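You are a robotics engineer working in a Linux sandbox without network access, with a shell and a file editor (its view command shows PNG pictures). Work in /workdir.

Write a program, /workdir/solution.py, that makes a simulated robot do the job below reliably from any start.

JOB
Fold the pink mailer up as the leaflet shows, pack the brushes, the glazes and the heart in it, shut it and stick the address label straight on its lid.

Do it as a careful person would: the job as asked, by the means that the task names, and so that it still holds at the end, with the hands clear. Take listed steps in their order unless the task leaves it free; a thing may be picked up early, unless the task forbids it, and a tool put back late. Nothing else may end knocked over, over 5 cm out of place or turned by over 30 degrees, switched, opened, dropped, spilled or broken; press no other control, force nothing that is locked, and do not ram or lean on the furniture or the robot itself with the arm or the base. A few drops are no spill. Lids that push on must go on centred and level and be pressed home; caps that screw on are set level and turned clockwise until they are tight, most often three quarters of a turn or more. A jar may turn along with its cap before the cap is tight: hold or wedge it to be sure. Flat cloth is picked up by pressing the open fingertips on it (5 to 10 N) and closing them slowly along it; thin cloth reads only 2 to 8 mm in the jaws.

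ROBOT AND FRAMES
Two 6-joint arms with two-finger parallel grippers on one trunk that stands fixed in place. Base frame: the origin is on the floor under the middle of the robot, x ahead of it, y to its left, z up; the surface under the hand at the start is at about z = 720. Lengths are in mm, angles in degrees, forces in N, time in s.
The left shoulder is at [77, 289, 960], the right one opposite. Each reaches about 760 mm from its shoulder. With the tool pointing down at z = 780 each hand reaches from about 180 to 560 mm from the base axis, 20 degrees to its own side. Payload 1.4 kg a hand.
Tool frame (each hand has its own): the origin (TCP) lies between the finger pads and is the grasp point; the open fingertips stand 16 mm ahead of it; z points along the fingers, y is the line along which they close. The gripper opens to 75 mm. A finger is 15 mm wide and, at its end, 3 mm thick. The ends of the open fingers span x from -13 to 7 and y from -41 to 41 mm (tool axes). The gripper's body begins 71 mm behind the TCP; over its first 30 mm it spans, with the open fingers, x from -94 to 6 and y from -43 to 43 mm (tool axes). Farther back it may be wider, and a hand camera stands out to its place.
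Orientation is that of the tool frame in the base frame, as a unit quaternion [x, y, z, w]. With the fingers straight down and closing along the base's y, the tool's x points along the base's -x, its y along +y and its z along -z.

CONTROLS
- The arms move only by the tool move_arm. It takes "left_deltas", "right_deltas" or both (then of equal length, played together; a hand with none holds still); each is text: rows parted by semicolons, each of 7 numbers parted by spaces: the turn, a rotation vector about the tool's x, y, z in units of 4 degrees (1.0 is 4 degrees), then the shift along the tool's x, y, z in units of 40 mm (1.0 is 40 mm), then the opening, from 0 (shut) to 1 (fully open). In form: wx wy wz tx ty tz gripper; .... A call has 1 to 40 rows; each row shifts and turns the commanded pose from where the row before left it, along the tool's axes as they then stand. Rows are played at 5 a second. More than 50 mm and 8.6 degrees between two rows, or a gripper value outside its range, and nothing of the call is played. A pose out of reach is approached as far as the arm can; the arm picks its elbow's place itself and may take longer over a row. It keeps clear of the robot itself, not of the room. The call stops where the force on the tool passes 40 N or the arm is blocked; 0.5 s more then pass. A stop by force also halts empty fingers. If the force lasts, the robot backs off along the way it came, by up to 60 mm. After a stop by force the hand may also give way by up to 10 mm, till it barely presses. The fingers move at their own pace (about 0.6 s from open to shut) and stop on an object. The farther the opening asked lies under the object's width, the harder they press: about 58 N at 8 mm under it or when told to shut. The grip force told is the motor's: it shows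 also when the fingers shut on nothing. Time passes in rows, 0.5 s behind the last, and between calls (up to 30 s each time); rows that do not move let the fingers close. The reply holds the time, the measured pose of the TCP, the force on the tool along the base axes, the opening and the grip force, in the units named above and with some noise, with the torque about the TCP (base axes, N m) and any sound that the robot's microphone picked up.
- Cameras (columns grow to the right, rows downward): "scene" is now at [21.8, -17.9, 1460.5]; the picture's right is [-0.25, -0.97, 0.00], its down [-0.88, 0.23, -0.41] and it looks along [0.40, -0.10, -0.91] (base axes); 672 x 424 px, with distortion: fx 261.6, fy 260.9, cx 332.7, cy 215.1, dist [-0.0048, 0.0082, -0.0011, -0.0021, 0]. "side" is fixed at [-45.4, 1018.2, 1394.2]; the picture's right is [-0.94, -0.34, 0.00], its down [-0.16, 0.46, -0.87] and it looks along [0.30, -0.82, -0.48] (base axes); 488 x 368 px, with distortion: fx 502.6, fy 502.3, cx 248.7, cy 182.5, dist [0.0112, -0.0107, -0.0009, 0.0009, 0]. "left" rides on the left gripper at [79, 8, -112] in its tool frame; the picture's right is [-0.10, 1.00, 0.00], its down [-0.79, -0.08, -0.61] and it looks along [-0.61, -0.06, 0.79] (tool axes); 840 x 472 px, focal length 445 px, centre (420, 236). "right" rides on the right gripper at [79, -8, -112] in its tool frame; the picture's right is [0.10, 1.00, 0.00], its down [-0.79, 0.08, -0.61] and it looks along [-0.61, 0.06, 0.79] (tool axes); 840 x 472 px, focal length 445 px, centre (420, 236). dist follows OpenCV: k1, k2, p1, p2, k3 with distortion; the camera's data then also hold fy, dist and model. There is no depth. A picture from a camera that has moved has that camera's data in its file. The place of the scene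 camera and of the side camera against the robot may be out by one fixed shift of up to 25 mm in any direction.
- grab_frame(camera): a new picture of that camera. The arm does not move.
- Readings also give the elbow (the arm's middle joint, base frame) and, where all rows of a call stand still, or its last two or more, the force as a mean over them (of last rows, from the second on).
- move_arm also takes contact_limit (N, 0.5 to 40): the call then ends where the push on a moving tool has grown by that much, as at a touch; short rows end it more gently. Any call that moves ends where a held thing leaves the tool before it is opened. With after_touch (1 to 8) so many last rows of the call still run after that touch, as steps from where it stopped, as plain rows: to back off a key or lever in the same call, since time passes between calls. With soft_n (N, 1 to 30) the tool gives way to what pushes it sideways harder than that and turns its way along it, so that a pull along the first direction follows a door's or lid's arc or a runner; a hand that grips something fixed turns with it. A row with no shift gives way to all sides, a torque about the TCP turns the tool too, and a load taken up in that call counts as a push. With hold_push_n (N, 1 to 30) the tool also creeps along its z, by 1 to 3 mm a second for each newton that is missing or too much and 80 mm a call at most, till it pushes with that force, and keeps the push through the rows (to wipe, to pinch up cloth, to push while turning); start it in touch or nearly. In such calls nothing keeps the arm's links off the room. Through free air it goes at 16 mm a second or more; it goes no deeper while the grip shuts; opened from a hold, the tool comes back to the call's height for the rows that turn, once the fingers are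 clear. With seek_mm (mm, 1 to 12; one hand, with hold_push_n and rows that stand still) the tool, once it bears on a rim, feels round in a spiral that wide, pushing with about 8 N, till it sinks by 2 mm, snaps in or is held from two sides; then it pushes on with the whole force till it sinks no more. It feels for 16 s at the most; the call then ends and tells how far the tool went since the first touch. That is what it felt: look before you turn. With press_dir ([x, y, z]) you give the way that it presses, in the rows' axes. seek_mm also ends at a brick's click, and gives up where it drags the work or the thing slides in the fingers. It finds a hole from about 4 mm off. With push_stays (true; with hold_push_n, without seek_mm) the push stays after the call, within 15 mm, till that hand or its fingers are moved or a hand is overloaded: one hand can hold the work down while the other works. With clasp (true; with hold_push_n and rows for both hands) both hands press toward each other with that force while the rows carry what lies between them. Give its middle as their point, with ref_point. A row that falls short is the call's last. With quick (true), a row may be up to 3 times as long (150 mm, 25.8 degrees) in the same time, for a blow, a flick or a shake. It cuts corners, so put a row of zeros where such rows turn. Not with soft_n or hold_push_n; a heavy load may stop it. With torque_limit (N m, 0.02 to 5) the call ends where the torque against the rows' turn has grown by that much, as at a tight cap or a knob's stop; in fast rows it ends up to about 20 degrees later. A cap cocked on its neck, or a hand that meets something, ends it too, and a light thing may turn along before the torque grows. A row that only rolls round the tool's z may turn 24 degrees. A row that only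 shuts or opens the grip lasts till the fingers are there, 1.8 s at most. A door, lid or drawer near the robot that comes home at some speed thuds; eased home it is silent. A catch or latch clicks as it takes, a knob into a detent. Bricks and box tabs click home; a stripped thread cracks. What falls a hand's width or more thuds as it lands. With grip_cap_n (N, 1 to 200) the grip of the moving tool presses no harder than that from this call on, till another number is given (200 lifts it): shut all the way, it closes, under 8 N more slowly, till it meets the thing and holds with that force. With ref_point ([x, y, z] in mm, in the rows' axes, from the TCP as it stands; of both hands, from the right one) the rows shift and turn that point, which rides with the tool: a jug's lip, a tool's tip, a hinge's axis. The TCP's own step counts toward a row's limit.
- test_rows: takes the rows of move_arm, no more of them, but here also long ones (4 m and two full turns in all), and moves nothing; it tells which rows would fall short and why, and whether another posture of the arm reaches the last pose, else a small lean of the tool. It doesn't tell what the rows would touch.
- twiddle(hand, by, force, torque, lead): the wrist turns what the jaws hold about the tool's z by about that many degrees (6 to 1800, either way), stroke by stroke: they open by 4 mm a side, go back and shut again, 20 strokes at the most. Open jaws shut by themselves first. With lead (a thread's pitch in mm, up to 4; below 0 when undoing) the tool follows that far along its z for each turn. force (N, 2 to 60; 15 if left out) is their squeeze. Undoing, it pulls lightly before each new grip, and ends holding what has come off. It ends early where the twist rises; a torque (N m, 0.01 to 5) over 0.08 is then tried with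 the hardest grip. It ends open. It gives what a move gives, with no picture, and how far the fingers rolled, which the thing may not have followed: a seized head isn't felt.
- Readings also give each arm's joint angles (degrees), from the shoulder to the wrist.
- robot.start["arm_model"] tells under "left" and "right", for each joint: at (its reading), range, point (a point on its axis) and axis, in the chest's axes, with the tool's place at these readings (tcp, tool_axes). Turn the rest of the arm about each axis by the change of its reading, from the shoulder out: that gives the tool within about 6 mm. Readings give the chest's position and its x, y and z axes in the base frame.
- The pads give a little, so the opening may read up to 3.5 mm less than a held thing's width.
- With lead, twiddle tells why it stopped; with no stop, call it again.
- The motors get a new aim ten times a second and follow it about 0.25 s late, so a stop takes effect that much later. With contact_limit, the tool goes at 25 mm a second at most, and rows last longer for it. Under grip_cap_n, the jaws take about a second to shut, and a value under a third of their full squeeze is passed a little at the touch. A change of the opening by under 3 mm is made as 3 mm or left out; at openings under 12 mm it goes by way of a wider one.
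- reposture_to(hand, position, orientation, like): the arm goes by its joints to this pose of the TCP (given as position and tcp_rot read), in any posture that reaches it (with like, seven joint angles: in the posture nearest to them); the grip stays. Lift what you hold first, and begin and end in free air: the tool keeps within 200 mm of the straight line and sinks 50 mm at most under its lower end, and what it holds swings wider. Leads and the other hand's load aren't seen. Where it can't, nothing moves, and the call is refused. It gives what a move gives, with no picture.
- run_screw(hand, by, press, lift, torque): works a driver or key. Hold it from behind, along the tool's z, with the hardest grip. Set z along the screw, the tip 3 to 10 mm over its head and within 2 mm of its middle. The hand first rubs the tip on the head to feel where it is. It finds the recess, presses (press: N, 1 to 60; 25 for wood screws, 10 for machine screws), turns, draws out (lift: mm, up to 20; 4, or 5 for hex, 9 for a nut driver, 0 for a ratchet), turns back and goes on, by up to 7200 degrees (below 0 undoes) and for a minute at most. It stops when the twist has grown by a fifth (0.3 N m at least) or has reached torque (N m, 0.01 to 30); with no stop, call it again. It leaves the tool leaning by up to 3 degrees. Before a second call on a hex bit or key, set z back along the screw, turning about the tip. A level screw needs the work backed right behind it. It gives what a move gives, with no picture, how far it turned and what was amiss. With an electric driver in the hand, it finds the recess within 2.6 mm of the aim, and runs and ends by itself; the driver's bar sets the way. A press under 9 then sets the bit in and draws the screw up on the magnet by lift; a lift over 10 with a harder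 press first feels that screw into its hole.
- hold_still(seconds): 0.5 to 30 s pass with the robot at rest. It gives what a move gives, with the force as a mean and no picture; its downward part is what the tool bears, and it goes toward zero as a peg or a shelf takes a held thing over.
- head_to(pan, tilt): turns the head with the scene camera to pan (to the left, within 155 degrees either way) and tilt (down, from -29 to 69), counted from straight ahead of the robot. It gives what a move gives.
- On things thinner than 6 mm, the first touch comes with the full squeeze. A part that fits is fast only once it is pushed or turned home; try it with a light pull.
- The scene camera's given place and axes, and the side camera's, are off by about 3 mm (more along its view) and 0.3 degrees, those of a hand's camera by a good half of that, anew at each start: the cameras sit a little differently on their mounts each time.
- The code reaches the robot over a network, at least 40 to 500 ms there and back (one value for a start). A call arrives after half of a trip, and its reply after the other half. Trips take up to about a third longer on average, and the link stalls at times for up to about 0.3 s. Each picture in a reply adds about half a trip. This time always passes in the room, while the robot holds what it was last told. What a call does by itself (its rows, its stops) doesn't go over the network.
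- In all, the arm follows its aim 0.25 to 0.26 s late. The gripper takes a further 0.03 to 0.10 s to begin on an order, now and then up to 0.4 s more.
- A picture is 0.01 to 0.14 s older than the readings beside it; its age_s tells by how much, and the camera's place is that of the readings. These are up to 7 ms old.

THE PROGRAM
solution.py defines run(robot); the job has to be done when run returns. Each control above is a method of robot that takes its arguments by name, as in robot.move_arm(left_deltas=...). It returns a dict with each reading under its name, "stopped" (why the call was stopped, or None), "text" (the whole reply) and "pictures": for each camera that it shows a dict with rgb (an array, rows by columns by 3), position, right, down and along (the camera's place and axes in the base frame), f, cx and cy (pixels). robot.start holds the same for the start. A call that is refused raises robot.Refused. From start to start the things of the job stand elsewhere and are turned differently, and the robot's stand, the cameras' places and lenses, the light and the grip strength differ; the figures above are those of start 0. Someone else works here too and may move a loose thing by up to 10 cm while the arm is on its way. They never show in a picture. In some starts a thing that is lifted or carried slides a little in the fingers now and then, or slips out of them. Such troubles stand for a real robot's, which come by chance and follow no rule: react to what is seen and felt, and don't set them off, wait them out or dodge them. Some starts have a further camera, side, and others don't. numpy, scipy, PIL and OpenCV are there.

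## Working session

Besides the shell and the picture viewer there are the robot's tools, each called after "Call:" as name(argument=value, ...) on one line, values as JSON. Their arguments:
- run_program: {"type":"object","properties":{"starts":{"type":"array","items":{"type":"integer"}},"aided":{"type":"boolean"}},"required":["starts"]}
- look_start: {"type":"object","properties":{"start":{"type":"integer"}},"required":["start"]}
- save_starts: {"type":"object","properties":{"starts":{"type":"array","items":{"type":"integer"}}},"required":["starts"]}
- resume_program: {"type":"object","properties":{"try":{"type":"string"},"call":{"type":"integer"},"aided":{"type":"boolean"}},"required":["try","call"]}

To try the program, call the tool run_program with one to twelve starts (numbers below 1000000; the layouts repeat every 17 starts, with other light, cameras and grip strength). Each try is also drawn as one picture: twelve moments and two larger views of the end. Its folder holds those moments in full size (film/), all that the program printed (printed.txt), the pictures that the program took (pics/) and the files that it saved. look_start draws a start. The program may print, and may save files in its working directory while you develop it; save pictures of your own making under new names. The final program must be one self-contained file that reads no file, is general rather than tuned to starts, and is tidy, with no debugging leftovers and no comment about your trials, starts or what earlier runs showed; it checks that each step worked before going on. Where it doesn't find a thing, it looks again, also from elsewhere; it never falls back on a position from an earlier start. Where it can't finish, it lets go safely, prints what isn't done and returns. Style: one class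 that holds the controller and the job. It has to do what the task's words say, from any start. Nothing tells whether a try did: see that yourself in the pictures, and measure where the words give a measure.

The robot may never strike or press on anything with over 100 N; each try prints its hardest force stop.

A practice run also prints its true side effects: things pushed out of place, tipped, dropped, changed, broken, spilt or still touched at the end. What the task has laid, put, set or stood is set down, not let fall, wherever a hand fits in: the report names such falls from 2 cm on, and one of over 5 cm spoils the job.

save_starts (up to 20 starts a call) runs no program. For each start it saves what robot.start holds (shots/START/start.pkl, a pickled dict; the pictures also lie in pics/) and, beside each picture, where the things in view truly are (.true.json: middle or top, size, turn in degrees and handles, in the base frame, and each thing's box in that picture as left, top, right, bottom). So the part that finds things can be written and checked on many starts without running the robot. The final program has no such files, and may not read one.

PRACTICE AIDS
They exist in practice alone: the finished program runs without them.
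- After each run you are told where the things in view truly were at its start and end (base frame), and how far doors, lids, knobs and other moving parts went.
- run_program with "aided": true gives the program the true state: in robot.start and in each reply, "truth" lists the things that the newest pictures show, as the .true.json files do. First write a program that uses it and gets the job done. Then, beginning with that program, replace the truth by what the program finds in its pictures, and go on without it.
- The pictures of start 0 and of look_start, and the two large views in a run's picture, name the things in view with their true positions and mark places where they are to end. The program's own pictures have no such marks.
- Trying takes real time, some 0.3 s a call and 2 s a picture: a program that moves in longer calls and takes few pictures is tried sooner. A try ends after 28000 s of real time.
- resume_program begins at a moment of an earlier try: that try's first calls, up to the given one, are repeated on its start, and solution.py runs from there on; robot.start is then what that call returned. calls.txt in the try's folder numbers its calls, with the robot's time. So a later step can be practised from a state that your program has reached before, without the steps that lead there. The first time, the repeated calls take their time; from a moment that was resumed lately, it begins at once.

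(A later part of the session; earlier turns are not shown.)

```bash
cd /workdir; grep -v "^  track" runs/068_start25/log.txt | sed -n '20,200p' | cut -c1-170
```

```text
#325 t806 roll 5 l miss[ 2.8 -0.6  5.8] F[-1  1  1] o51 | lbe100 lt26 li42
#326 t807 roll 6 l miss[3.7 7.4 9.2] F[-1  0  3] o35 | lfe94 lbe99 lo89 lt59 li44
#327 t809 upright r miss[5.1 6.8 5.6] F[3 1 8] o2 | box[368, -33, 723] y-93 t1 B87 lt67
#328 t811 roll 7 l miss[ 2.9  7.8 10.4] F[-1 -3  5] o20 | lfe89 lbe92 lo88 lt60 li84
#329 t812 roll 8 l miss[ 5.4  8.4 13. ] F[ 0 -3  5] o9 | box[368, -33, 722] y-93 t1 F78 lfe90 lbe89 lo90 lt57 li117
#330 t813 squeezed l miss[ 5.5  8.3 12.9] F[-1 -1  5] o8 | F79 lbe90 lt55 li121
#332 t817 mid l miss[ 2.3 -9.2 -9.3] F[0 0 6] o17 | box[362, -27, 721] y-91 t0 F81 B85 lfe89 lt51
#333 t819 deep l miss[ 1.3 -8.4  2.9] F[-2 -5 17] o14 | box[362, -28, 721] y-92 t0 lfe90 lt62 li112
#334 t820 pressed l miss[ 1.  -8.6  2.2] F[-3 -7 23] o14 | F82 lfe89 lt67 li107
#336 t823 knead l miss[ 0.5 -6.9  2.8] F[-1 -5 22] o9 | box[362, -29, 721] y-92 t0 F83 lbe89 lt69 li110
#337 t824 sway l miss[ 4.7 -6.7  4.2] F[-7 -4 20] o9 | lt70 li109
#338 t825 sway l miss[ -3.8 -10.8  -0.7] F[ 8 -6 20] o9 | lt71 li108
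#339 t827 sway l miss[ 5.1 -6.7  4. ] F[-9 -6 21] o9 | lt72 li107
#340 t829 sway l miss[ -3.8 -10.3  -0.7] F[ 7 -4 19] o9 | lo89 lt74 li105
#341 t831 sway l miss[ 5.7 -5.6  3.8] F[-9 -7 23] o9 | lo90 lt77 li102
  !342 ['heard: click, click']
#342 t832 sway l miss[-3.  -9.9 -1. ] F[ 7 -4 20] o9 | box[363, -29, 721] y-92 t0 lo89 lt80 li100
#343 t834 sway l miss[ 5.7 -5.6  3.8] F[-8 -5 19] o9 | F87
#344 t836 sway l miss[-2.9 -9.6 -1.1] F[ 9 -3 18] o9 | lt81 li99
#345 t838 sway l miss[ 5.8 -5.4  3.8] F[-8 -5 17] o9 | 
#346 t839 sway l miss[-3.1 -9.6 -1.2] F[ 9 -5 18] o9 | li98
#347 t840 seated l miss[ 0.7 -5.1  1.7] F[-2 -2 19] o13 | box[363, -26, 721] y-93 t0 B86 lfe90 lbe90 rbe93 lo90 lt87 li92
#351 t851 STEP roll | box[363, -26, 721] y-93 t0 F87 B86 lfe89 lbe89 rfe92 rbe93 lo90 lt90 li90 ri12 | off [ 5.8  0.1 -0.2]  
MARK wall1 call 351 time 851 cpu 36
  rehearsed second wall right [368.8 -25.9 -93.2] -9.00 False
  rehearsed second wall right [ 394.3   15.9 -104.2] 0.51 True
  rehearsed second wall right [ 388.4  -79.7 -104.9] -9.00 False
  rehearsed second wall right [ 407.9  -28.1 -109.7] -9.00 False
  rehearsed second wall right [ 408.6   59.2 -105.1] 1.02 True
#356 t872 dragged l miss[2.4 3.3 4.5] F[ 0 -3 14] o9 | box[409, 54, 722] y-105 t1 lo89 lt89
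#358 t873 watched | box[409, 54, 722] y-105 t1 F87 B86 lfe89 lbe89 rfe92 rbe93 lo89 lt89 li90 ri12 | off [0.5 0.4 0.2]  
#363 t883 roll 0 r miss[ 7.1 -1.3 -1.2] F[ 8 -3  6] o0 | box[409, 55, 723] y-105 t1 F86 lt90 rt-2 ri8
#364 t885 roll 1 r miss[ 4.   0.7 -1.8] F[2 1 0] o0 | box[411, 56, 722] y-104 t1 F87 ro3 rt13 ri35
#365 t887 roll 2 r miss[-0.6  0.3 -0. ] F[2 0 2] o40 | box[411, 56, 723] y-104 t1 F86 lo90 ro32 rt12 ri45
#366 t889 roll 3 r miss[-0.2  0.4  0.8] F[1 0 3] o70 | B87 lo89 ro66 rt9 ri38
#367 t891 roll 4 r miss[-2.4  2.1  3.9] F[ 1 -1  2] o57 | box[411, 56, 722] y-104 t1 F87 ro90 rt8 ri35
#368 t893 roll 5 r miss[-4.3  6.7  6.7] F[2 0 1] o48 | box[412, 56, 722] y-104 t1 rt15 ri62
#369 t895 roll 6 r miss[0.6 6.9 2.5] F[1 0 4] o35 | rt14 ri111
#370 t897 roll 7 r miss[-0.9  6.8  2.8] F[-2  0  2] o20 | box[411, 56, 722] y-104 t1 rfe89 rbe89 rt11 ri139
#371 t898 roll 8 r miss[-4.5  5.7  5.9] F[ 2 -1  2] o12 | rfe90 rbe90 rt37 ri131
#372 t899 squeezed r miss[-3.2  5.3  5.7] F[ 1 -1  0] o9 | rt47 ri127
#374 t902 mid r miss[-5.2  4.2  2. ] F[-1  2  6] o16 | box[410, 56, 722] y-104 t1 rt44 ri126
#375 t904 deep r miss[-4.5  2.1  8.4] F[ 1  0 12] o15 | rt48 ri123
#376 t905 pressed r miss[-4.1  2.5  8.2] F[ 0 -1 19] o15 | rfe89 rbe89 ro89 rt57 ri115
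  !377 ['stopped in row 1 (right hand): the held thing left the tool; the commanded pose is now the measured one']
#379 t909 knead r miss[0.7 1.4 4.1] F[-1  3 22] o9 | box[412, 57, 722] y-104 t1 lt89 rt73 ri106
#380 t911 sway r miss[6.9 3.8 2.1] F[-10   1  22] o9 | box[412, 56, 722] y-104 t1
#381 t912 sway r miss[-5.5  2.6  5.5] F[11  2 22] o9 | box[412, 57, 722] y-103 t1 rt74
#382 t914 sway r miss[7.3 3.  0.5] F[-7  3 23] o9 | box[412, 57, 722] y-104 t0 ri105
#383 t916 sway r miss[-5.5  2.2  4.7] F[ 8  4 21] o9 | box[412, 57, 722] y-103 t0 rt75 ri104
#384 t917 sway r miss[6.5 3.4 1.8] F[-7  2 20] o9 | rt79 ri100
  !385 ['heard: click, click']
#385 t919 sway r miss[-5.6  2.2  3.8] F[ 9  3 20] o9 | box[411, 57, 722] y-103 t0 rt80
#386 t921 sway r miss[6.4 3.5 1.6] F[-9  1 23] o9 | B88
#387 t923 sway r miss[-5.7  1.8  3.5] F[ 9  2 22] o9 | F88
#388 t924 sway r miss[ 7.7  2.6 -0.3] F[-8  1 21] o9 | ri99
#389 t926 sway r miss[-5.8  1.5  3.2] F[10  2 21] o9 | box[411, 57, 721] y-103 t0
#390 t928 seated r miss[-1.6 -0.6 -0. ] F[ 1  5 23] o13 | box[411, 58, 721] y-103 t0 rfe90 rbe90 rt88 ri92
  realign left [ 4.3 34.5 58.5]
#395 t939 STEP roll | box[412, 56, 723] y-105 t1 F89 B88 lfe89 lbe89 rfe89 rbe89 lo89 lt88 li90 ro89 rt90 ri90 | off [-0.9 -1.8  0.1]  
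MARK wall0 call 395 time 939 cpu 51
  realign right [ 5.7 -6.1 -6.7]
#402 t952 watched | box[407, 49, 721] y-105 t0 F89 B89 lfe89 lbe89 rfe89 rbe89 lo89 lt88 li90 ro89 rt88 ri90 | off [ 0.8 -0.5 -0. ]  
MARK tray call 402 time 952 cpu 51
  rehearsed lid left [ 407.8   48.5 -105. ] -9.00 False
  rehearsed lid right [ 407.8   48.5 -105. ] 1.03 False
#407 t972 holds l miss[ 0.7 -3.2 -2.3] F[ 2  0 12] o30 | 
#409 t975 wing 0 r miss[ 0.2  2.2 -0.5] F[1 1 0] o20 | 
#410 t977 wing 10 r miss[-0.4  4.3 -2.1] F[ 0  2 -2] o30 | B90 rw5
#411 t979 wing 35 r miss[ 3.9 11.9 -2.2] F[ 2  6 -2] o45 | B91 rw16
#412 t980 wing 60 r miss[ 1.  11.5  1.1] F[ 3  1 -1] o55 | rw39
#413 t981 wing 90 r miss[ 5.2 21.6  7. ] F[8 3 2] o52 | box[406, 49, 721] y-105 t0 L8 rw28
#414 t982 wing 112 r miss[10.1 18.3 -2.1] F[8 1 0] o42 | box[407, 53, 721] y-105 t0 rw18
#415 t983 wing 132 r miss[-3.8 13.1  3.9] F[1 3 0] o30 | L6
#416 t984 wing 152 r miss[-3.6  9.2  3.2] F[2 0 1] o19 | L3
#417 t988 held r miss[-3.8  9.1  3.3] F[1 0 0] o19 | 
  gauge right wing expected 86 likely [24. 48.] range 226
  gauge right wing expected 27 likely [20. 44.] range 243
#426 t1008 watched | box[404, 51, 721] y-108 t0 F89 B90 lfe89 lbe89 rfe89 rbe89 lo89 lt88 li90 ro89 rt88 ri90 rw18 | off [-1.   1.   0.2] rw+8 
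#426 t1008 STEP bending the wing by 74 degrees | box[404, 51, 721] y-108 t0 F89 B90 lfe89 lbe89 rfe89 rbe89 lo89 lt88 li90 ro89 rt88 ri90 rw18 | off [-1.   1.   0.2] rw+8
  rehearsed lid left [ 403.    52.  -107.8] -9.00 False
  rehearsed lid right [ 403.    52.  -107.8] 0.70 False
#431 t1030 holds l miss[ 0.8 -3.2 -2.1] F[ 0  0 15] o30 | 
#433 t1033 wing 0 r miss[-0.7  1.5  0.4] F[ 0 -2  1] o20 | 
#434 t1035 wing 10 r miss[-1.5 -0.2 -1.3] F[ 0  2 -1] o30 | 
#435 t1036 wing 35 r miss[ 0.6  5.2 -1.4] F[ 2  3 -1] o45 | rw38
#436 t1037 wing 60 r miss[-0.3  6.7  2. ] F[2 3 0] o55 | B91 rw52
#437 t1038 wing 90 r miss[-0.2  3.  -0.1] F[ 4 -2  0] o52 | L1 rw90
#438 t1040 wing 112 r miss[ 0.3  1.7 -0.3] F[ 3 -2 -1] o42 | B90 rw119
#439 t1041 wing 132 r miss[-0.4 -1.7  0. ] F[ 2 -3  0] o30 | rw137
#440 t1042 wing 152 r miss[-1.7 -0.8  0.5] F[ 3 -3  1] o19 | B89 rw153
#441 t1045 held r miss[-1.8 -0.8  0.7] F[ 2 -3  1] o19 | 
  gauge right wing expected 86 likely [ 68. 108.] range 439
#450 t1064 watched | box[404, 51, 721] y-108 t0 F89 B90 lfe89 lbe89 rfe89 rbe89 lo89 lt88 li90 ro89 rt88 ri90 rw87 | off [ 0.5  0.1 -0.6]  
#450 t1064 STEP bending the wing by 74 degrees | box[404, 51, 721] y-108 t0 F89 B90 lfe89 lbe89 rfe89 rbe89 lo89 lt88 li90 ro89 rt88 ri90 rw87 | off [ 0.5  0.1 -0.6]  
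  rehearsed lid left [ 404.5   51.1 -108.6] -9.00 False
  rehearsed lid left [406.7 -35.  -91.1] 0.80 True
#456 t1084 pinched l miss[ 1.5 -0.2 -0.7] F[2 1 1] o2 | box[403, 51, 722] y-108 t0 B89
#458 t1088 dragged l miss[-0.3  0.   0.1] F[-2 -2 -1] o2 | box[406, -32, 723] y-91 t0
#462 t1098 watched | box[406, -33, 721] y-91 t0 F89 B89 lfe89 lbe89 rfe89 rbe89 lo89 lt88 li90 ro89 rt88 ri90 rw87 | off [2.1 0.2 0.3]  
#467 t1113 holds r miss[0.3 1.4 0.7] F[ 0  0 13] o30 | 
#469 t1116 wing 0 l miss[-0.4 -0.2 -2. ] F[ 0  1 -1] o20 | 
#470 t1118 wing 10 l miss[-1.3  4.3 -3.2] F[-1  6 -2] o30 | B90 lw10
#471 t1119 wing 35 l miss[-3.6  8.6 -2.4] F[-1  4 -2] o44 | lw34
#472 t1120 wing 60 l miss[-1.4  3.  -1.8] F[-2  2 -2] o55 | box[406, -32, 721] y-91 t0 lw60
#473 t1121 wing 90 l miss[-1.9 -0.5 -1.3] F[-3  2 -1] o52 | box[406, -33, 721] y-91 t0 L2 lw87
#474 t1123 wing 112 l miss[ 1.1 -0.7  2.3] F[-2 -1  0] o42 | lw116
#475 t1124 wing 132 l miss[0.3 0.3 1.6] F[-3 -1  0] o30 | B89 L-2 lw134
#476 t1125 wing 152 l miss[-0.3  0.3  1.5] F[-2 -1  0] o19 | lw149
#477 t1129 held l miss[-0.1  0.3  1.5] F[-2 -2  0] o19 | 
  gauge left wing expected 86 likely [ 80. 108.] range 414
#487 t1153 watched | box[406, -33, 721] y-91 t0 F89 B89 lfe89 lbe89 rfe89 rbe89 lo89 lt88 li90 ro89 rt88 ri90 lw86 rw87 | off [1.3 0.8 0.2]  
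#487 t1153 STEP bending the wing by 74 degrees | box[406, -33, 721] y-91 t0 F89 B89 lfe89 lbe89 rfe89 rbe89 lo89 lt88 li90 ro89 rt88 ri90 lw86 rw87 | off [1.3 0.8 0.2]  
MARK bending_the_wing_by_74_degrees call 487 time 1153 cpu 73
  rehearsed lid left [407.3 -32.2 -90.8] 1.11 False
#494 t1170 holds r miss[ 0.2  0.1 -0.2] F[ 0 -2 14] o0 | box[406, -32, 721] y-91 t0 rfe90 rbe90 ro90
#498 t1176 pinched l miss[-0.6 -2.9 -1.5] F[0 0 1] o2 | box[409, -32, 722] y-92 t0 B90 L3 T14 ro89
#499 t1177 swing 50 l miss[-1.6 -8.2  3. ] F[2 2 4] o2 | box[409, -32, 721] y-92 t0 B87 L-4 T38
#500 t1179 swing 75 l miss[-1.1 -5.7  8.2] F[-2 -4  3] o2 | box[409, -32, 722] y-92 t0 B84 L-16 T63
#501 t1181 swing 100 l miss[ 1.  -1.4 11.5] F[-3 -2  4] o2 | L-33 T90 ro90
#502 t1182 swing 122 l miss[ 2.8  1.6 12.1] F[-3 -2  4] o2 | L-46 T114
#503 t1184 swing 148 l miss[ 2.3  2.3 16.8] F[-3 -3  4] o2 | box[409, -32, 721] y-92 t0 B85 L-57 T139
#505 t1190 swing 118 l miss[0.4 1.7 6.5] F[-2 -1  0] o2 | box[408, -32, 722] y-92 t0 B87 L-48 T114
#506 t1192 swing 85 l miss[ 0.  -0.1  3. ] F[-3 -2  0] o2 | B88 L-34 T82
  gauge flap expected 80 likely [ 72. 108.] range 675
#513 t1207 watched | box[408, -32, 721] y-92 t0 F89 B89 L-32 T81 lfe89 lbe89 rfe90 rbe90 lo89 lt88 li90 ro89 rt88 ri90 lw86 rw87 | off [1.3 0.5 0.6]  
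#513 t1207 STEP bending the flap by 68 degrees | box[408, -32, 721] y-92 t0 F89 B89 L-32 T81 lfe89 lbe89 rfe90 rbe90 lo89 lt88 li90 ro89 rt88 ri90 lw86 rw87 | off [1.3 0.
MARK bending_the_flap_by_68_degrees call 513 time 1207 cpu 77
  rehearsed lid left [409.3 -31.5 -91.4] 1.51 False
  seek left brushes 0.68 [2.4 2.5 0.5]
#521 t1221 gripped l miss[-1.6  2.2 -0.1] F[0 0 1] o28 | 
#525 t1233 carried l miss[ 0.5 -0.2 -2. ] F[2 1 0] o28 | 
#530 t1240 set l miss[-1.9  0.  -1.8] F[0 0 4] o28 | 
#536 t1248 nudged l miss[0.6 0.5 0.3] F[-2 -2  1] o31 | box[409, -32, 721] y-92 t0 rfe89
  seek left brushes 0.15 [ 25.4 -37.3  -6. ]
#542 t1261 watched | box[409, -32, 721] y-92 t0 F89 B89 L-31 T81 lfe89 lbe89 rfe89 rbe90 lo89 lt88 li90 ro89 rt88 ri90 lw86 rw87 | off [1.3 0.5 0.5]  bru [-0.5 43.  11. ]
  seek scene brushes 0.61 [   1.9  -29.5 -178. ]
  seek left brushes 0.55 [  2.2  27.9 179.5]
  seek left brushes 0.26 [ -1.1   0.4 179. ]
  seek left brushes 0.67 [  1.9  -0.5 179. ]
#548 t1287 packed | box[409, -32, 721] y-92 t0 F89 B89 L-31 T81 lfe89 lbe89 rfe89 rbe90 lo89 lt88 li90 ro89 rt88 ri90 lw86 rw87 | off [1.3 0.5 0.5]  bru [-0.5 43.  11. ] 
#548 t1287 STEP packing the brushes | box[409, -32, 721] y-92 t0 F89 B89 L-31 T81 lfe89 lbe89 rfe89 rbe90 lo89 lt88 li90 ro89 rt88 ri90 lw86 rw87 | off [1.3 0.5 0.5]  bru
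MARK packing_the_brushes call 548 time 1287 cpu 97
  rehearsed lid left [410.3 -31.5 -91.5] 1.54 False
  seek left glazes 0.81 [ 2.8  2.2 -1. ]
#556 t1308 gripped l miss[-0.4 -0.5 -1.4] F[ 1 -2  0] o26 | 
#559 t1318 carried l miss[ 0.5 -0.1 -2.4] F[1 2 0] o26 | 
#562 t1323 set l miss[-0.8 -0.5 -2.3] F[0 0 4] o26 | 
#568 t1331 nudged l miss[2.  1.8 2.5] F[1 0 0] o0 | box[410, -32, 721] y-92 t0
  seek left glazes 0.42 [0.  0.7 0.5]
#574 t1343 watched | box[410, -32, 721] y-92 t0 F89 B89 L-32 T81 lfe89 lbe89 rfe89 rbe90 lo89 lt88 li90 ro89 rt88 ri90 lw86 rw87 | off [1.5 0.9 0.4] rt+4 bru [-0.5 44.  1
  seek scene glazes 0.56 [ 2.6 -0.1  0. ]
  seek left glazes 0.64 [1.8 0.4 0. ]
#576 t1356 packed | box[410, -32, 721] y-92 t0 F89 B89 L-32 T80 lfe89 lbe89 rfe89 rbe90 lo89 lt88 li90 ro89 rt88 ri90 lw86 rw87 | off [1.5 0.9 0.4] rt+4 bru [-0.5 44.  11
#576 t1356 STEP packing the glazes | box[410, -32, 721] y-92 t0 F89 B89 L-32 T80 lfe89 lbe89 rfe89 rbe90 lo89 lt88 li90 ro89 rt88 ri90 lw86 rw87 | off [1.5 0.9 0.4] rt+4 
MARK packing_the_glazes call 576 time 1356 cpu 109
  rehearsed lid left [411.5 -31.1 -91.6] 1.99 False
  seek left heart 0.88 [1.4 2.7 1.5]
#584 t1375 gripped l miss[ 1.1 -0.9 -1.5] F[ 0 -1  0] o54 | 
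#587 t1383 carried l miss[ 0.5  0.7 -0.2] F[-1  0  1] o54 | 
#592 t1390 set l miss[ 0.6 -0.7 -1.9] F[1 1 5] o54 | 
  seek left heart 0.51 [-0.3 -1.5  1. ]
#599 t1402 watched | box[410, -32, 721] y-92 t0 F89 B89 L-32 T80 lfe89 lbe89 rfe89 rbe90 lo89 lt88 li90 ro89 rt88 ri90 lw86 rw87 | off [1.4 0.7 0.6] lfe-4 lbe-4 rt+4 bru 
  seek scene heart 0.63 [ 3.2 -0.1 -3.5]
#599 t1402 packed | box[410, -32, 721] y-92 t0 F89 B89 L-32 T80 lfe89 lbe89 rfe89 rbe90 lo89 lt88 li90 ro89 rt88 ri90 lw86 rw87 | off [1.4 0.7 0.6] lfe-4 lbe-4 rt+4 bru [
#599 t1402 STEP packing the heart | box[410, -32, 721] y-92 t0 F89 B89 L-32 T80 lfe89 lbe89 rfe89 rbe90 lo89 lt88 li90 ro89 rt88 ri90 lw86 rw87 | off [1.4 0.7 0.6] lfe-4 
MARK packing_the_heart call 599 time 1402 cpu 114
  rehearsed lid left [411.4 -31.3 -91.4] 1.95 False
#608 t1422 holds r miss[-0.4 -3.7 -0.1] F[ 0 -1 13] o0 | 
#609 t1425 shut 122 80 l miss[0.5 0.  0.8] F[-1 -2  0] o75 | 
#610 t1427 shut 102 80 l miss[ 0.6  4.4 -1.4] F[2 4 1] o75 | B90 L-16 ro90
#611 t1429 shut 82 80 l miss[0.9 0.6 0.6] F[2 3 0] o75 | B91 L5
#612 t1431 shut 64 80 l miss[2.1 3.3 2.1] F[0 1 1] o75 | L21
#613 t1432 shut 48 80 l miss[1.5 6.7 0.2] F[1 3 2] o75 | L37 lw87 rw88
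#616 t1436 shut 34 80 l miss[ 1.2  1.8 -1.3] F[-2 -1  1] o75 | L53 lw88
#617 t1438 shut 34 100 l miss[ -1.1 -11.3  -6.1] F[1 0 1] o40 | box[409, -31, 721] y-91 t0 L62 T87 rfe90
#618 t1439 shut 34 122 l miss[ -3.7 -15.3  -8.7] F[ 0 -2  2] o30 | box[412, -31, 721] y-92 t0 F91 L66 T96 rt89
#619 t1440 shut 28 122 l miss[ -3.9 -12.3  -9.2] F[ 0 -3  5] o30 | box[415, -31, 721] y-93 t0 L71 T92 ro89
#620 t1441 shut 21 118 l miss[-3.9 -9.5 -3.6] F[-1 -5  8] o34 | L72 T91
#621 t1444 shut 19 98 l miss[-2.6 -0.8 -1.7] F[-1  0  2] o51 | F90 T80
#622 t1446 shut 16 98 l miss[-1.3  2.1 -1. ] F[-1 -1  2] o62 | L74
```

```bash
cd /workdir; grep -v "^  track" runs/068_start25/log.txt | sed -n '201,260p' | cut -c1-230; ls runs/068_start25
```

```text
#623 t1447 shut 8 98 l miss[-1.4  3.9  1.1] F[-1  0  2] o62 | L81 T78
#624 t1448 shut 1 98 l miss[-0.8  3.9  5.4] F[0 0 6] o62 | F91 L84 T66
#625 t1449 pressed l miss[-2.1  1.5  0.8] F[-1 -1 15] o62 | L86 T52
  gauge lid expected 90 likely [26. 90.] range 3530
#632 t1464 watched | box[415, -31, 721] y-93 t0 F90 B91 L52 T65 lfe89 lbe89 rfe89 rbe90 lo89 lt88 li90 ro89 rt88 ri90 lw88 rw88 | off [-0.2  1.1  0.3] L+37 T+22 lfe-4 lbe-4 rt+4 bru [ 0.7 43.1 11. ] y0 t0; gla [ 1.2 15.1 12. ] y0 
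#632 t1464 STEP bending the lid by 80 degrees | box[415, -31, 721] y-93 t0 F90 B91 L52 T65 lfe89 lbe89 rfe89 rbe90 lo89 lt88 li90 ro89 rt88 ri90 lw88 rw88 | off [-0.2  1.1  0.3] L+37 T+22 lfe-4 lbe-4 rt+4 bru [ 0.7 43.1 11. ] y0 t
MARK bending_the_lid_by_80_degrees call 632 time 1464 cpu 117
  label plan [-6.1 -0.  34.8 44.3] [168.4  13.5 -13.6]
  rehearsed lid right [414.8 -29.9 -92.7] 1.04 False
  label 0.89 [-1.2 -0.9  1.5]
  label plan [-5.1 -0.  35.9 44.6] [165.7  14.6 -12.1]
#639 scoop 0 label [413.0, -312.0, 795.0] yaw -116.0 tilt 0 [795.0, 796.0] tip [ 390.2 -299.7  800.2] o30.5 bru [ 0.7 43.1 11. ] y0 t0; gla [ 1.2 15.1 12. ] y0 t0; hea [  2.3 -23.9  11. ] y1 t0
#641 scoop 1 label [413.0, -312.0, 795.0] yaw -116.0 tilt 0 [794.0, 797.0] tip [ 397.3 -300.9  801.2] o30.5 bru [ 0.7 43.1 11. ] y0 t0; gla [ 1.2 15.1 12. ] y0 t0; hea [  2.3 -23.9  11. ] y1 t0
#643 scoop 2 label [413.0, -312.0, 798.0] yaw -116.0 tilt 0 [795.0, 801.0] tip [ 397.8 -300.9  806.7] o30.5 bru [ 0.7 43.1 11. ] y0 t0; gla [ 1.2 15.1 12. ] y0 t0; hea [  2.3 -23.9  11. ] y1 t0
#645 scoop 3 label [415.0, -314.0, 803.0] yaw -118.0 tilt 2 [795.0, 811.0] tip [ 396.  -298.4  803.7] o0.2 bru [ 0.7 43.1 11. ] y0 t0; gla [ 1.2 15.1 12. ] y0 t0; hea [  2.3 -23.9  11. ] y1 t0
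#648 lifted label [405.0, -311.0, 850.0] yaw -119.0 tilt 40 [825.0, 875.0] tip [ 391.1 -298.6  867.6] o0.2 bru [ 0.7 43.1 11. ] y0 t0; gla [ 1.2 15.1 12. ] y0 t0; hea [  2.3 -23.9  11. ] y1 t0
  TROUBLE sticking the label on the mailer is not where it was until_done:2098 perform:1161 stick_label:2079 lay_label:2029
#656 t1511 watched | box[415, -31, 721] y-93 t0 F90 B91 L52 T65 lfe89 lbe89 rfe89 rbe90 lo89 lt88 li90 ro89 rt88 ri90 lw88 rw88 | off [0.6 1.2 0.3] L+37 T+21 lfe-4 lbe-4 rt+4 bru [ 0.7 43.1 11. ] y0 t0; gla [ 1.2 15.1 12. ] y0 t0;
#656 t1511 STEP sticking the label on | box[415, -31, 721] y-93 t0 F90 B91 L52 T65 lfe89 lbe89 rfe89 rbe90 lo89 lt88 li90 ro89 rt88 ri90 lw88 rw88 | off [0.6 1.2 0.3] L+37 T+21 lfe-4 lbe-4 rt+4 bru [ 0.7 43.1 11. ] y0 t0; gla [ 1.
  label plan [-6.4 -0.  35.1 43.9] [165.8  16.3 -13.6]
  rehearsed lid right [415.6 -29.8 -92.7] 1.07 False
  label 0.29 [-15.1  29.8   7.5]
  label 0.36 [-19.3 -84.4  -5. ]
  label 0.42 [57.2 63.4 -0. ]
  TROUBLE sticking the label on the label is not to be seen until_done:2098 perform:1161 stick_label:2075 spot_label:1965
#668 t1539 watched | box[415, -31, 721] y-93 t0 F90 B91 L52 T65 lfe89 lbe89 rfe89 rbe90 lo89 lt88 li90 ro89 rt88 ri90 lw88 rw88 | off [0.6 1.3 0.1] L+37 T+21 lfe-4 lbe-4 rt+4 bru [ 0.7 43.1 11. ] y0 t0; gla [ 1.2 15.1 12. ] y0 t0;
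#668 t1539 STEP sticking the label on | box[415, -31, 721] y-93 t0 F90 B91 L52 T65 lfe89 lbe89 rfe89 rbe90 lo89 lt88 li90 ro89 rt88 ri90 lw88 rw88 | off [0.6 1.3 0.1] L+37 T+21 lfe-4 lbe-4 rt+4 bru [ 0.7 43.1 11. ] y0 t0; gla [ 1.
  label plan [-6.3 -0.  34.5 44.2] [166.2  20.7 -15.7]
  rehearsed lid right [415.6 -29.7 -92.9] 1.14 False
  label 0.40 [ 2.4 -2.1 -5. ]
  label 0.51 [80.8 23.5 45. ]
  label 0.41 [ 48.   18.9 -49. ]
  TROUBLE sticking the label on the label is not to be seen until_done:2098 perform:1161 stick_label:2075 spot_label:1965
calls.txt
ck_bending_the_flap_by_68_degrees.pkl
ck_bending_the_lid_by_80_degrees.pkl
ck_bending_the_wing_by_74_degrees.pkl
ck_packing_the_brushes.pkl
ck_packing_the_glazes.pkl
ck_packing_the_heart.pkl
ck_tray.pkl
ck_wall0.pkl
ck_wall1.pkl
data.pkl
film
film.png
log.txt
pics
printed.txt
solution.py
```

View /workdir/runs/068_start25/film.png

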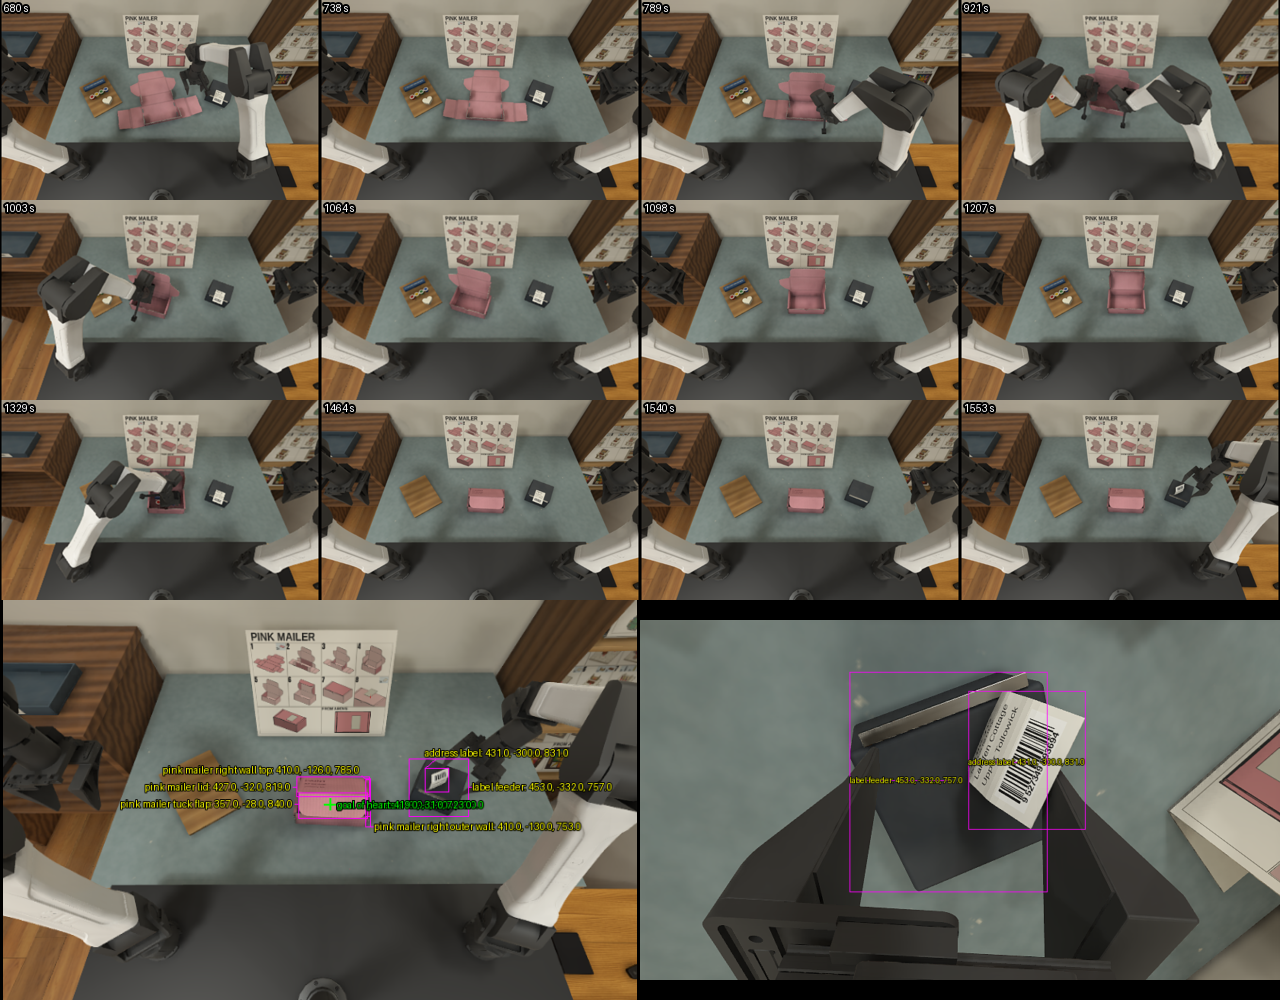

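```bash
cd /workdir
cat runs/047_start8/printed.txt | cut -c1-170 | tail -24; sed -n '/def expect/,/def locate/p' dev/c2_see.py
```

```text
shut right [25.8  6.6] room 0.73
steady left [-10.   44.6] room 1.88
#498 steadied l miss[-2.4 -1.6 -1.4] F[-1 -1 13] o0 | T77
#502 shut 122 80 r miss[ 1.   0.8 -2.8] F[-1  0 -1] o74 | 
#503 shut 102 80 r miss[ 1.3  4.6 -4.5] F[ 0  1 -1] o75 | B90 L-17
#504 shut 82 80 r miss[ 2.   1.6 -2.7] F[-3  4  1] o75 | B91 L3
#505 shut 64 80 r miss[ 1.8  2.3 -1.3] F[ 3 -1  0] o75 | L21
#506 shut 48 80 r miss[ 2.8  7.9 -2.3] F[-1  3  3] o75 | L35 lw87
#509 shut 34 80 r miss[2.1 2.3 0.6] F[2 0 3] o75 | L52 lw88 rw88
#511 shut 34 100 r miss[ 2.7 -9.  -5.7] F[-3  0  2] o41 | box[388, -12, 721] y-103 t0 L59 T97
#513 shut 34 122 r miss[ 3.  -8.8 -7.3] F[-2 -3  1] o31 | L61 T121
#515 shut 28 122 r miss[ 2.5 -7.4 -8.1] F[ 0 -2  3] o31 | L67 T122
#516 shut 21 118 r miss[ 2.6 -5.  -6.7] F[ 0 -3  3] o31 | L73 T121
#518 shut 19 98 r miss[ 0.6  0.4 -2. ] F[3 1 2] o50 | L69 T103
#519 shut 16 98 r miss[0.2 3.4 0.8] F[ 2 -1  2] o63 | L70
#520 shut 8 98 r miss[-0.2  3.5  2.1] F[0 0 3] o63 | L78 T99
#521 shut 1 98 r miss[0.2 3.9 0.9] F[0 0 5] o63 | L87 T92 lw89 rw89
#522 pressed r miss[ 0.6  3.5 -4.4] F[ 2 -2 13] o63 | L91 T88
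#524 off r miss[ 2.5 -1.7 -5. ] F[ 0  0 -1] o63 | 
box[388, -12, 721] y-103 t0 F89 B91 L91 T88 lo89 lt91 li87 ro89 rt88 ri90 lw89 rw89 bru [-0.7 42.9 11. ] y0 t0; gla [-1.7 16.  12. ] y0 t0; hea [ -0.5 -28.9  11. ] y-1 t0
MARK shut call 531
    def expect(self, angles, spread):
        for name, angle in angles.items():
            self.assume(FOLDS.start + CREASES.index(name), angle, spread)

    def loosen(self, shift, swing):
        """Allows for the mailer having slid."""
        self.P[BOX, BOX] += np.diag([shift, shift, swing]) ** 2.0

    def silhouette(self, cam, T, poses):
        """The mailer as a camera at T, in the mailer's frame, would see it."""
        mask = np.zeros(cam.light.shape, np.uint8)
        for name, panel in PANELS.items():
            for z in (0.0, CARD):
                uv, depth = project(cam, T, apply(poses[name], [(*p, z) for p in panel[3]]))
                if depth.min() > 10:
                    cv2.fillPoly(mask, [np.round(uv * 8).astype(np.int32)], 1, shift=3)
        return mask.astype(np.float32)

    def outline(self, cam, T, poses):
        """Points of the mailer's outline in a picture: panel, place in the blank, pixel and normal."""
        mask, found = self.silhouette(cam, T, poses), []
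        for k, name in enumerate(PANELS):
            points, normals = RIMS[name]
            eye = apply(inverse(poses[name]), T[:3, 3])
            points = points + [0, 0, CARD / 2 * np.sign(eye[2] - CARD / 2)]
            uv, depth = project(cam, T, apply(poses[name], points))
            along = project(cam, T, apply(poses[name], points + np.cross(normals, [0, 0, 1])))[0] - uv
            out = project(cam, T, apply(poses[name], points + normals))[0] - uv
            n = np.c_[along[:, 1], -along[:, 0]] / (np.linalg.norm(along, axis=1)[:, None] + 1e-9)
            n *= np.sign((n * out).sum(1))[:, None]
            gap = (2 + 3.5 * cam.fx / np.maximum(depth, 30))[:, None]
            keep = ((depth > 30) & (sample(mask, uv + n * gap, 1) < 0.1) & (sample(mask, uv + n * 2 * gap, 1) < 0.1)
                    & (sample(mask, uv - n * 3, 0) > 0.9) & (sample(cam.hidden, uv, 1) < 0.1))
            found.append((np.full(keep.sum(), k), points[keep], uv[keep], n[keep]))
        return [np.concatenate(part) for part in zip(*found)]

    @staticmethod
    def pink_edges(cam, uv, n, reach):
        """Along each normal the nearest step from pink to something that is neither pink nor the robot."""
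        widest = np.ceil(reach.max())
        t = np.arange(-widest - 3, widest + 3.1, 0.5)
        line = uv[:, None] + n[:, None] * t[None, :, None]
        pink, light = sample(cam.pink, line), sample(cam.light, line)
        inner, outer, t = pink[:, :-12], pink[:, 12:], t[6:-6]
        step = (pink * light)[:, 4:-8] - (pink * light)[:, 8:-4]
        good = ((inner > 0.15) & (inner - outer > 0.2) & (outer < 0.12) & (light[:, 12:] > 0.55 * light[:, :-12])
                & (np.abs(t) <= reach[:, None]))
        score = np.where(good, step * (1 - 0.4 * np.abs(t) / reach[:, None]), 0)
        best = np.nan_to_num(score).argmax(1)
        return score[np.arange(len(best)), best] > 4, uv + n * t[best][:, None]

    def track(self, cam, rounds=9):
        """Fits the estimate to the mailer's outline in a picture. Returns False, and leaves it, if that fails."""
        start, prior = np.r_[self.x, np.zeros(6)], np.diag(np.r_[np.zeros(STATES), SHOT_SPREAD] ** 2)
        prior[:STATES, :STATES] = self.P
        x, known = start.copy(), np.linalg.inv(prior)
        for turn_no in range(rounds):
            uv, n, J = self.outline_slopes(cam, x)
            if len(uv) < 12:
                return True
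            doubt = np.sqrt(np.einsum('ij,jk,ik->i', J, prior, J))
            reach = np.clip(2.5 * doubt * 0.62 ** turn_no, 3, 70)
            found, seen = self.pink_edges(cam, uv, n, reach)
            miss = ((seen - uv) * n).sum(1)
            weight = found / (1 + (miss / (0.35 * reach)) ** 2) / np.maximum(1.5, 0.3 * reach) ** 2
            P = np.linalg.inv(known + J.T @ (J * weight[:, None]))
            x += P @ (known @ (start - x) + J.T @ (weight * miss))
        agree = (found & (np.abs(miss) < 2)).mean()
        self.tracked(cam, len(uv), agree, x[:STATES])
        if agree < 0.3:
            return len(uv) < 40
        self.x, self.P = x[:STATES], P[:STATES, :STATES]
        for hand, arm in self.arms.items():
            arm.goal = self.offset(hand, arm.aim) @ self.chain(hand, arm.aim)[0]
        return True

    def outline_slopes(self, cam, x):
        """The outline at an estimate, and how far it moves along its normals with each entry."""
        def view(x):
            return inverse(self.box(x)) @ self.camera(cam, x) @ nudge(x[STATES:])

        T, poses = view(x), panel_poses(self.angles(x))
        panel, points, uv, n = self.outline(cam, T, poses)
        frames = np.array(list(poses.values()))[panel]
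        places = np.einsum('nij,nj->ni', frames[:, :3, :3], points) + frames[:, :3, 3]
        J = np.zeros((len(uv), len(x)))
        for i in np.r_[BOX, ERRORS[cam.name], STATES:len(x)]:
            other = x.copy()
            other[i] += 0.01
            J[:, i] = ((project(cam, view(other), places)[0] - uv) * n).sum(1) / 0.01
        for k, name in enumerate(PANELS):
            while PANELS[name][0] and (panel == k).any():
                parent, point, axis, _ = PANELS[name]
                axis, arm = poses[parent][:3, :3] @ [*axis, 0], places[panel == k] - apply(poses[parent], [*point, 1])
                moved = project(cam, T, places[panel == k] + np.radians(0.1) * np.cross(axis, arm))[0]
                J[panel == k, FOLDS.start + CREASES.index(name)] = ((moved - uv[panel == k]) * n[panel == k]).sum(1) * 10
                name = parent
        return uv, n, J

    def top_view(self, cam, image, frame, half, scale, height=0.0):
        """A picture redrawn as seen from above, on a plane of a frame; `scale` is mm a pixel."""
        X, Y = np.meshgrid(np.arange(-half[0], half[0] + 0.1, scale), np.arange(-half[1], half[1] + 0.1, scale))
        uv, depth = project(cam, self.camera(cam), apply(frame, np.stack([X, Y, np.full_like(X, height)], -1)))
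        uv[depth < 20] = -99
        uv = np.clip(uv, -99, 9999).astype(np.float32)
        return cv2.remap(image, uv[..., 0], uv[..., 1], cv2.INTER_LINEAR)

    @staticmethod
    def votes(cam):
        """1 where a picture shows pink, -1 where it clearly shows something else, 0 where that is open."""
        return np.float32(np.where(cam.pink > 0.17, 1.0, np.where(cam.light > 60, -1.0, 0.0)) * (1 - cam.hidden))

    def search_mailer(self, cam, swing):
        """Seeks the mailer, folded as it is, over the whole table and within a swing of its turn."""
        frame, half, scale = pose([400, 0, TABLE]), (620, 780), 5.0
        view, poses = self.top_view(cam, self.votes(cam), frame, half, scale), panel_poses(self.angles())
        eye, best = self.camera(cam)[:3, 3] - self.box()[:3, 3], (-1.0, None)
        for yaw in self.x[2] + np.arange(-swing, swing + 1, 3):
            shape = np.zeros((141, 141), np.uint8)
            for name, panel in PANELS.items():
                p = apply(pose(R=rz(yaw)) @ poses[name], [(*corner, 0) for corner in panel[3]])
                corners = (p + (p - eye) * p[:, 2:] / (eye[2] - p[:, 2:]))[:, :2] / scale + 70
                cv2.fillPoly(shape, [np.round(corners * 8).astype(np.int32)], 1, shift=3)
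            shape = np.float32(2.0 * shape - cv2.dilate(shape, np.ones((9, 9))))
            _, score, _, (u, v) = cv2.minMaxLoc(cv2.matchTemplate(view, shape / np.abs(shape).sum(), cv2.TM_CCORR))
            best = max(best, (score, [400 - half[0] + (u + 70) * scale, -half[1] + (v + 70) * scale, wrap(yaw)]))
        self.note('searched', best[0], best[1])
        for i, spread in enumerate((12, 12, 3)):
            self.assume(i, best[1][i], spread)
        return best[0] > 0.3

    def gauge(self, cam, name):
        """Corrects a crease's angle if another one fits the pink in a picture better. Returns whether it did."""
        T, votes, folds = inverse(self.box()) @ self.camera(cam), self.votes(cam), self.angles()
        angles = np.arange(*SPANS.get(name.split()[-1], (0, 111)), 4.0)
        fit = np.array([(votes * self.silhouette(cam, T, panel_poses({**folds, name: a}))).sum() for a in angles])
        likely = angles[fit >= fit.max() - 15 - 0.2 * np.ptp(fit)]
        self.note('gauge', name, 'expected %.0f' % folds[name], 'likely', likely[[0, -1]], 'range %.0f' % np.ptp(fit))
        wrong = np.abs(likely - folds[name]).min() > 4
        if wrong:
            self.expect({name: angles[fit.argmax()]}, 6)
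        return wrong

    # ------------------------------------------------------------ finding the other things

    @staticmethod
    def paint(look, yaw, scale, slant, ground):
        """A thing as it is redrawn from above, and the area to compare. `slant` is where its sides show."""
        size = int(np.linalg.norm(look[0], axis=1).max() / scale) + 1
        image, area = np.full((2 * size + 1, 2 * size + 1, 3), ground, np.uint8), np.zeros((2 * size + 1,) * 2, np.uint8)

        def fill(canvas, outline, colour, shift=0.0):
            corners = (outline @ rz(yaw)[:2, :2].T + shift) / scale + size
            cv2.fillPoly(canvas, [np.round(corners * 16).astype(np.int32)], colour, cv2.LINE_8, 4)

        fill(area, look[0], 1)
        for outline, colour, height in look[1:]:
            for depth in np.arange(0, height, scale):
                fill(image, outline, np.multiply(colour, 0.6 if sum(colour) > 200 else 0.8).tolist(), slant * depth)
        for outline, colour, _ in look[1:]:
            fill(image, outline, colour)
        return cv2.GaussianBlur(image.astype(np.float32), (0, 0), 0.8), area.astype(np.float32)

    def match(self, cam, name, frame, reach, yaws, scale, ground):
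        """The best likeness of a thing whose top lies in the plane of a frame, and its pose there."""
        eye = apply(inverse(frame), self.camera(cam)[:3, 3])
        half = (np.linalg.norm(LOOKS[name][0], axis=1).max() // scale + 1 + np.ceil(np.divide(reach, scale))) * scale
        seen = np.float32(self.top_view(cam, 1 - cam.hidden, frame, half, scale) > 0.99)
        view = (self.top_view(cam, cam.rgb, frame, half, scale) - 128) * seen[..., None]
        channels, squares, best = cv2.split(view), (view ** 2).sum(-1), (-1.0, frame)

        def sums(image, template):
            return cv2.matchTemplate(image, template, cv2.TM_CCORR).astype(float)

        for yaw in yaws:
            image, area = self.paint(LOOKS[name], yaw, scale, eye[:2] / eye[2], ground)
            image = (image - image[area > 0].mean(0)) * area[..., None]
            count = np.maximum(sums(seen, area), 1)
            view_sum = np.array([sums(channel, area) for channel in channels])
            image_sum = np.array([sums(seen, channel) for channel in cv2.split(image)])
            both = sums(view, image) - (view_sum * image_sum).sum(0) / count
            view_spread = sums(squares, area) - (view_sum ** 2).sum(0) / count
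            image_spread = sums(seen, (image ** 2).sum(-1)) - (image_sum ** 2).sum(0) / count
            whole = (image ** 2).sum()
            score = both / np.sqrt(np.maximum(view_spread, 0.15 * whole) * np.maximum(image_spread, 0.7 * whole))
            v, u = np.unravel_index(score.argmax(), score.shape)
            if score[v, u] > best[0]:
                shift = (np.array([u, v]) - (np.array(score.shape[::-1]) - 1) / 2) * scale
                best = (score[v, u], frame @ pose([*shift, 0], rz(yaw)))
        return best

    def locate(self, cam, name, frame, reach, swing, ground):
```

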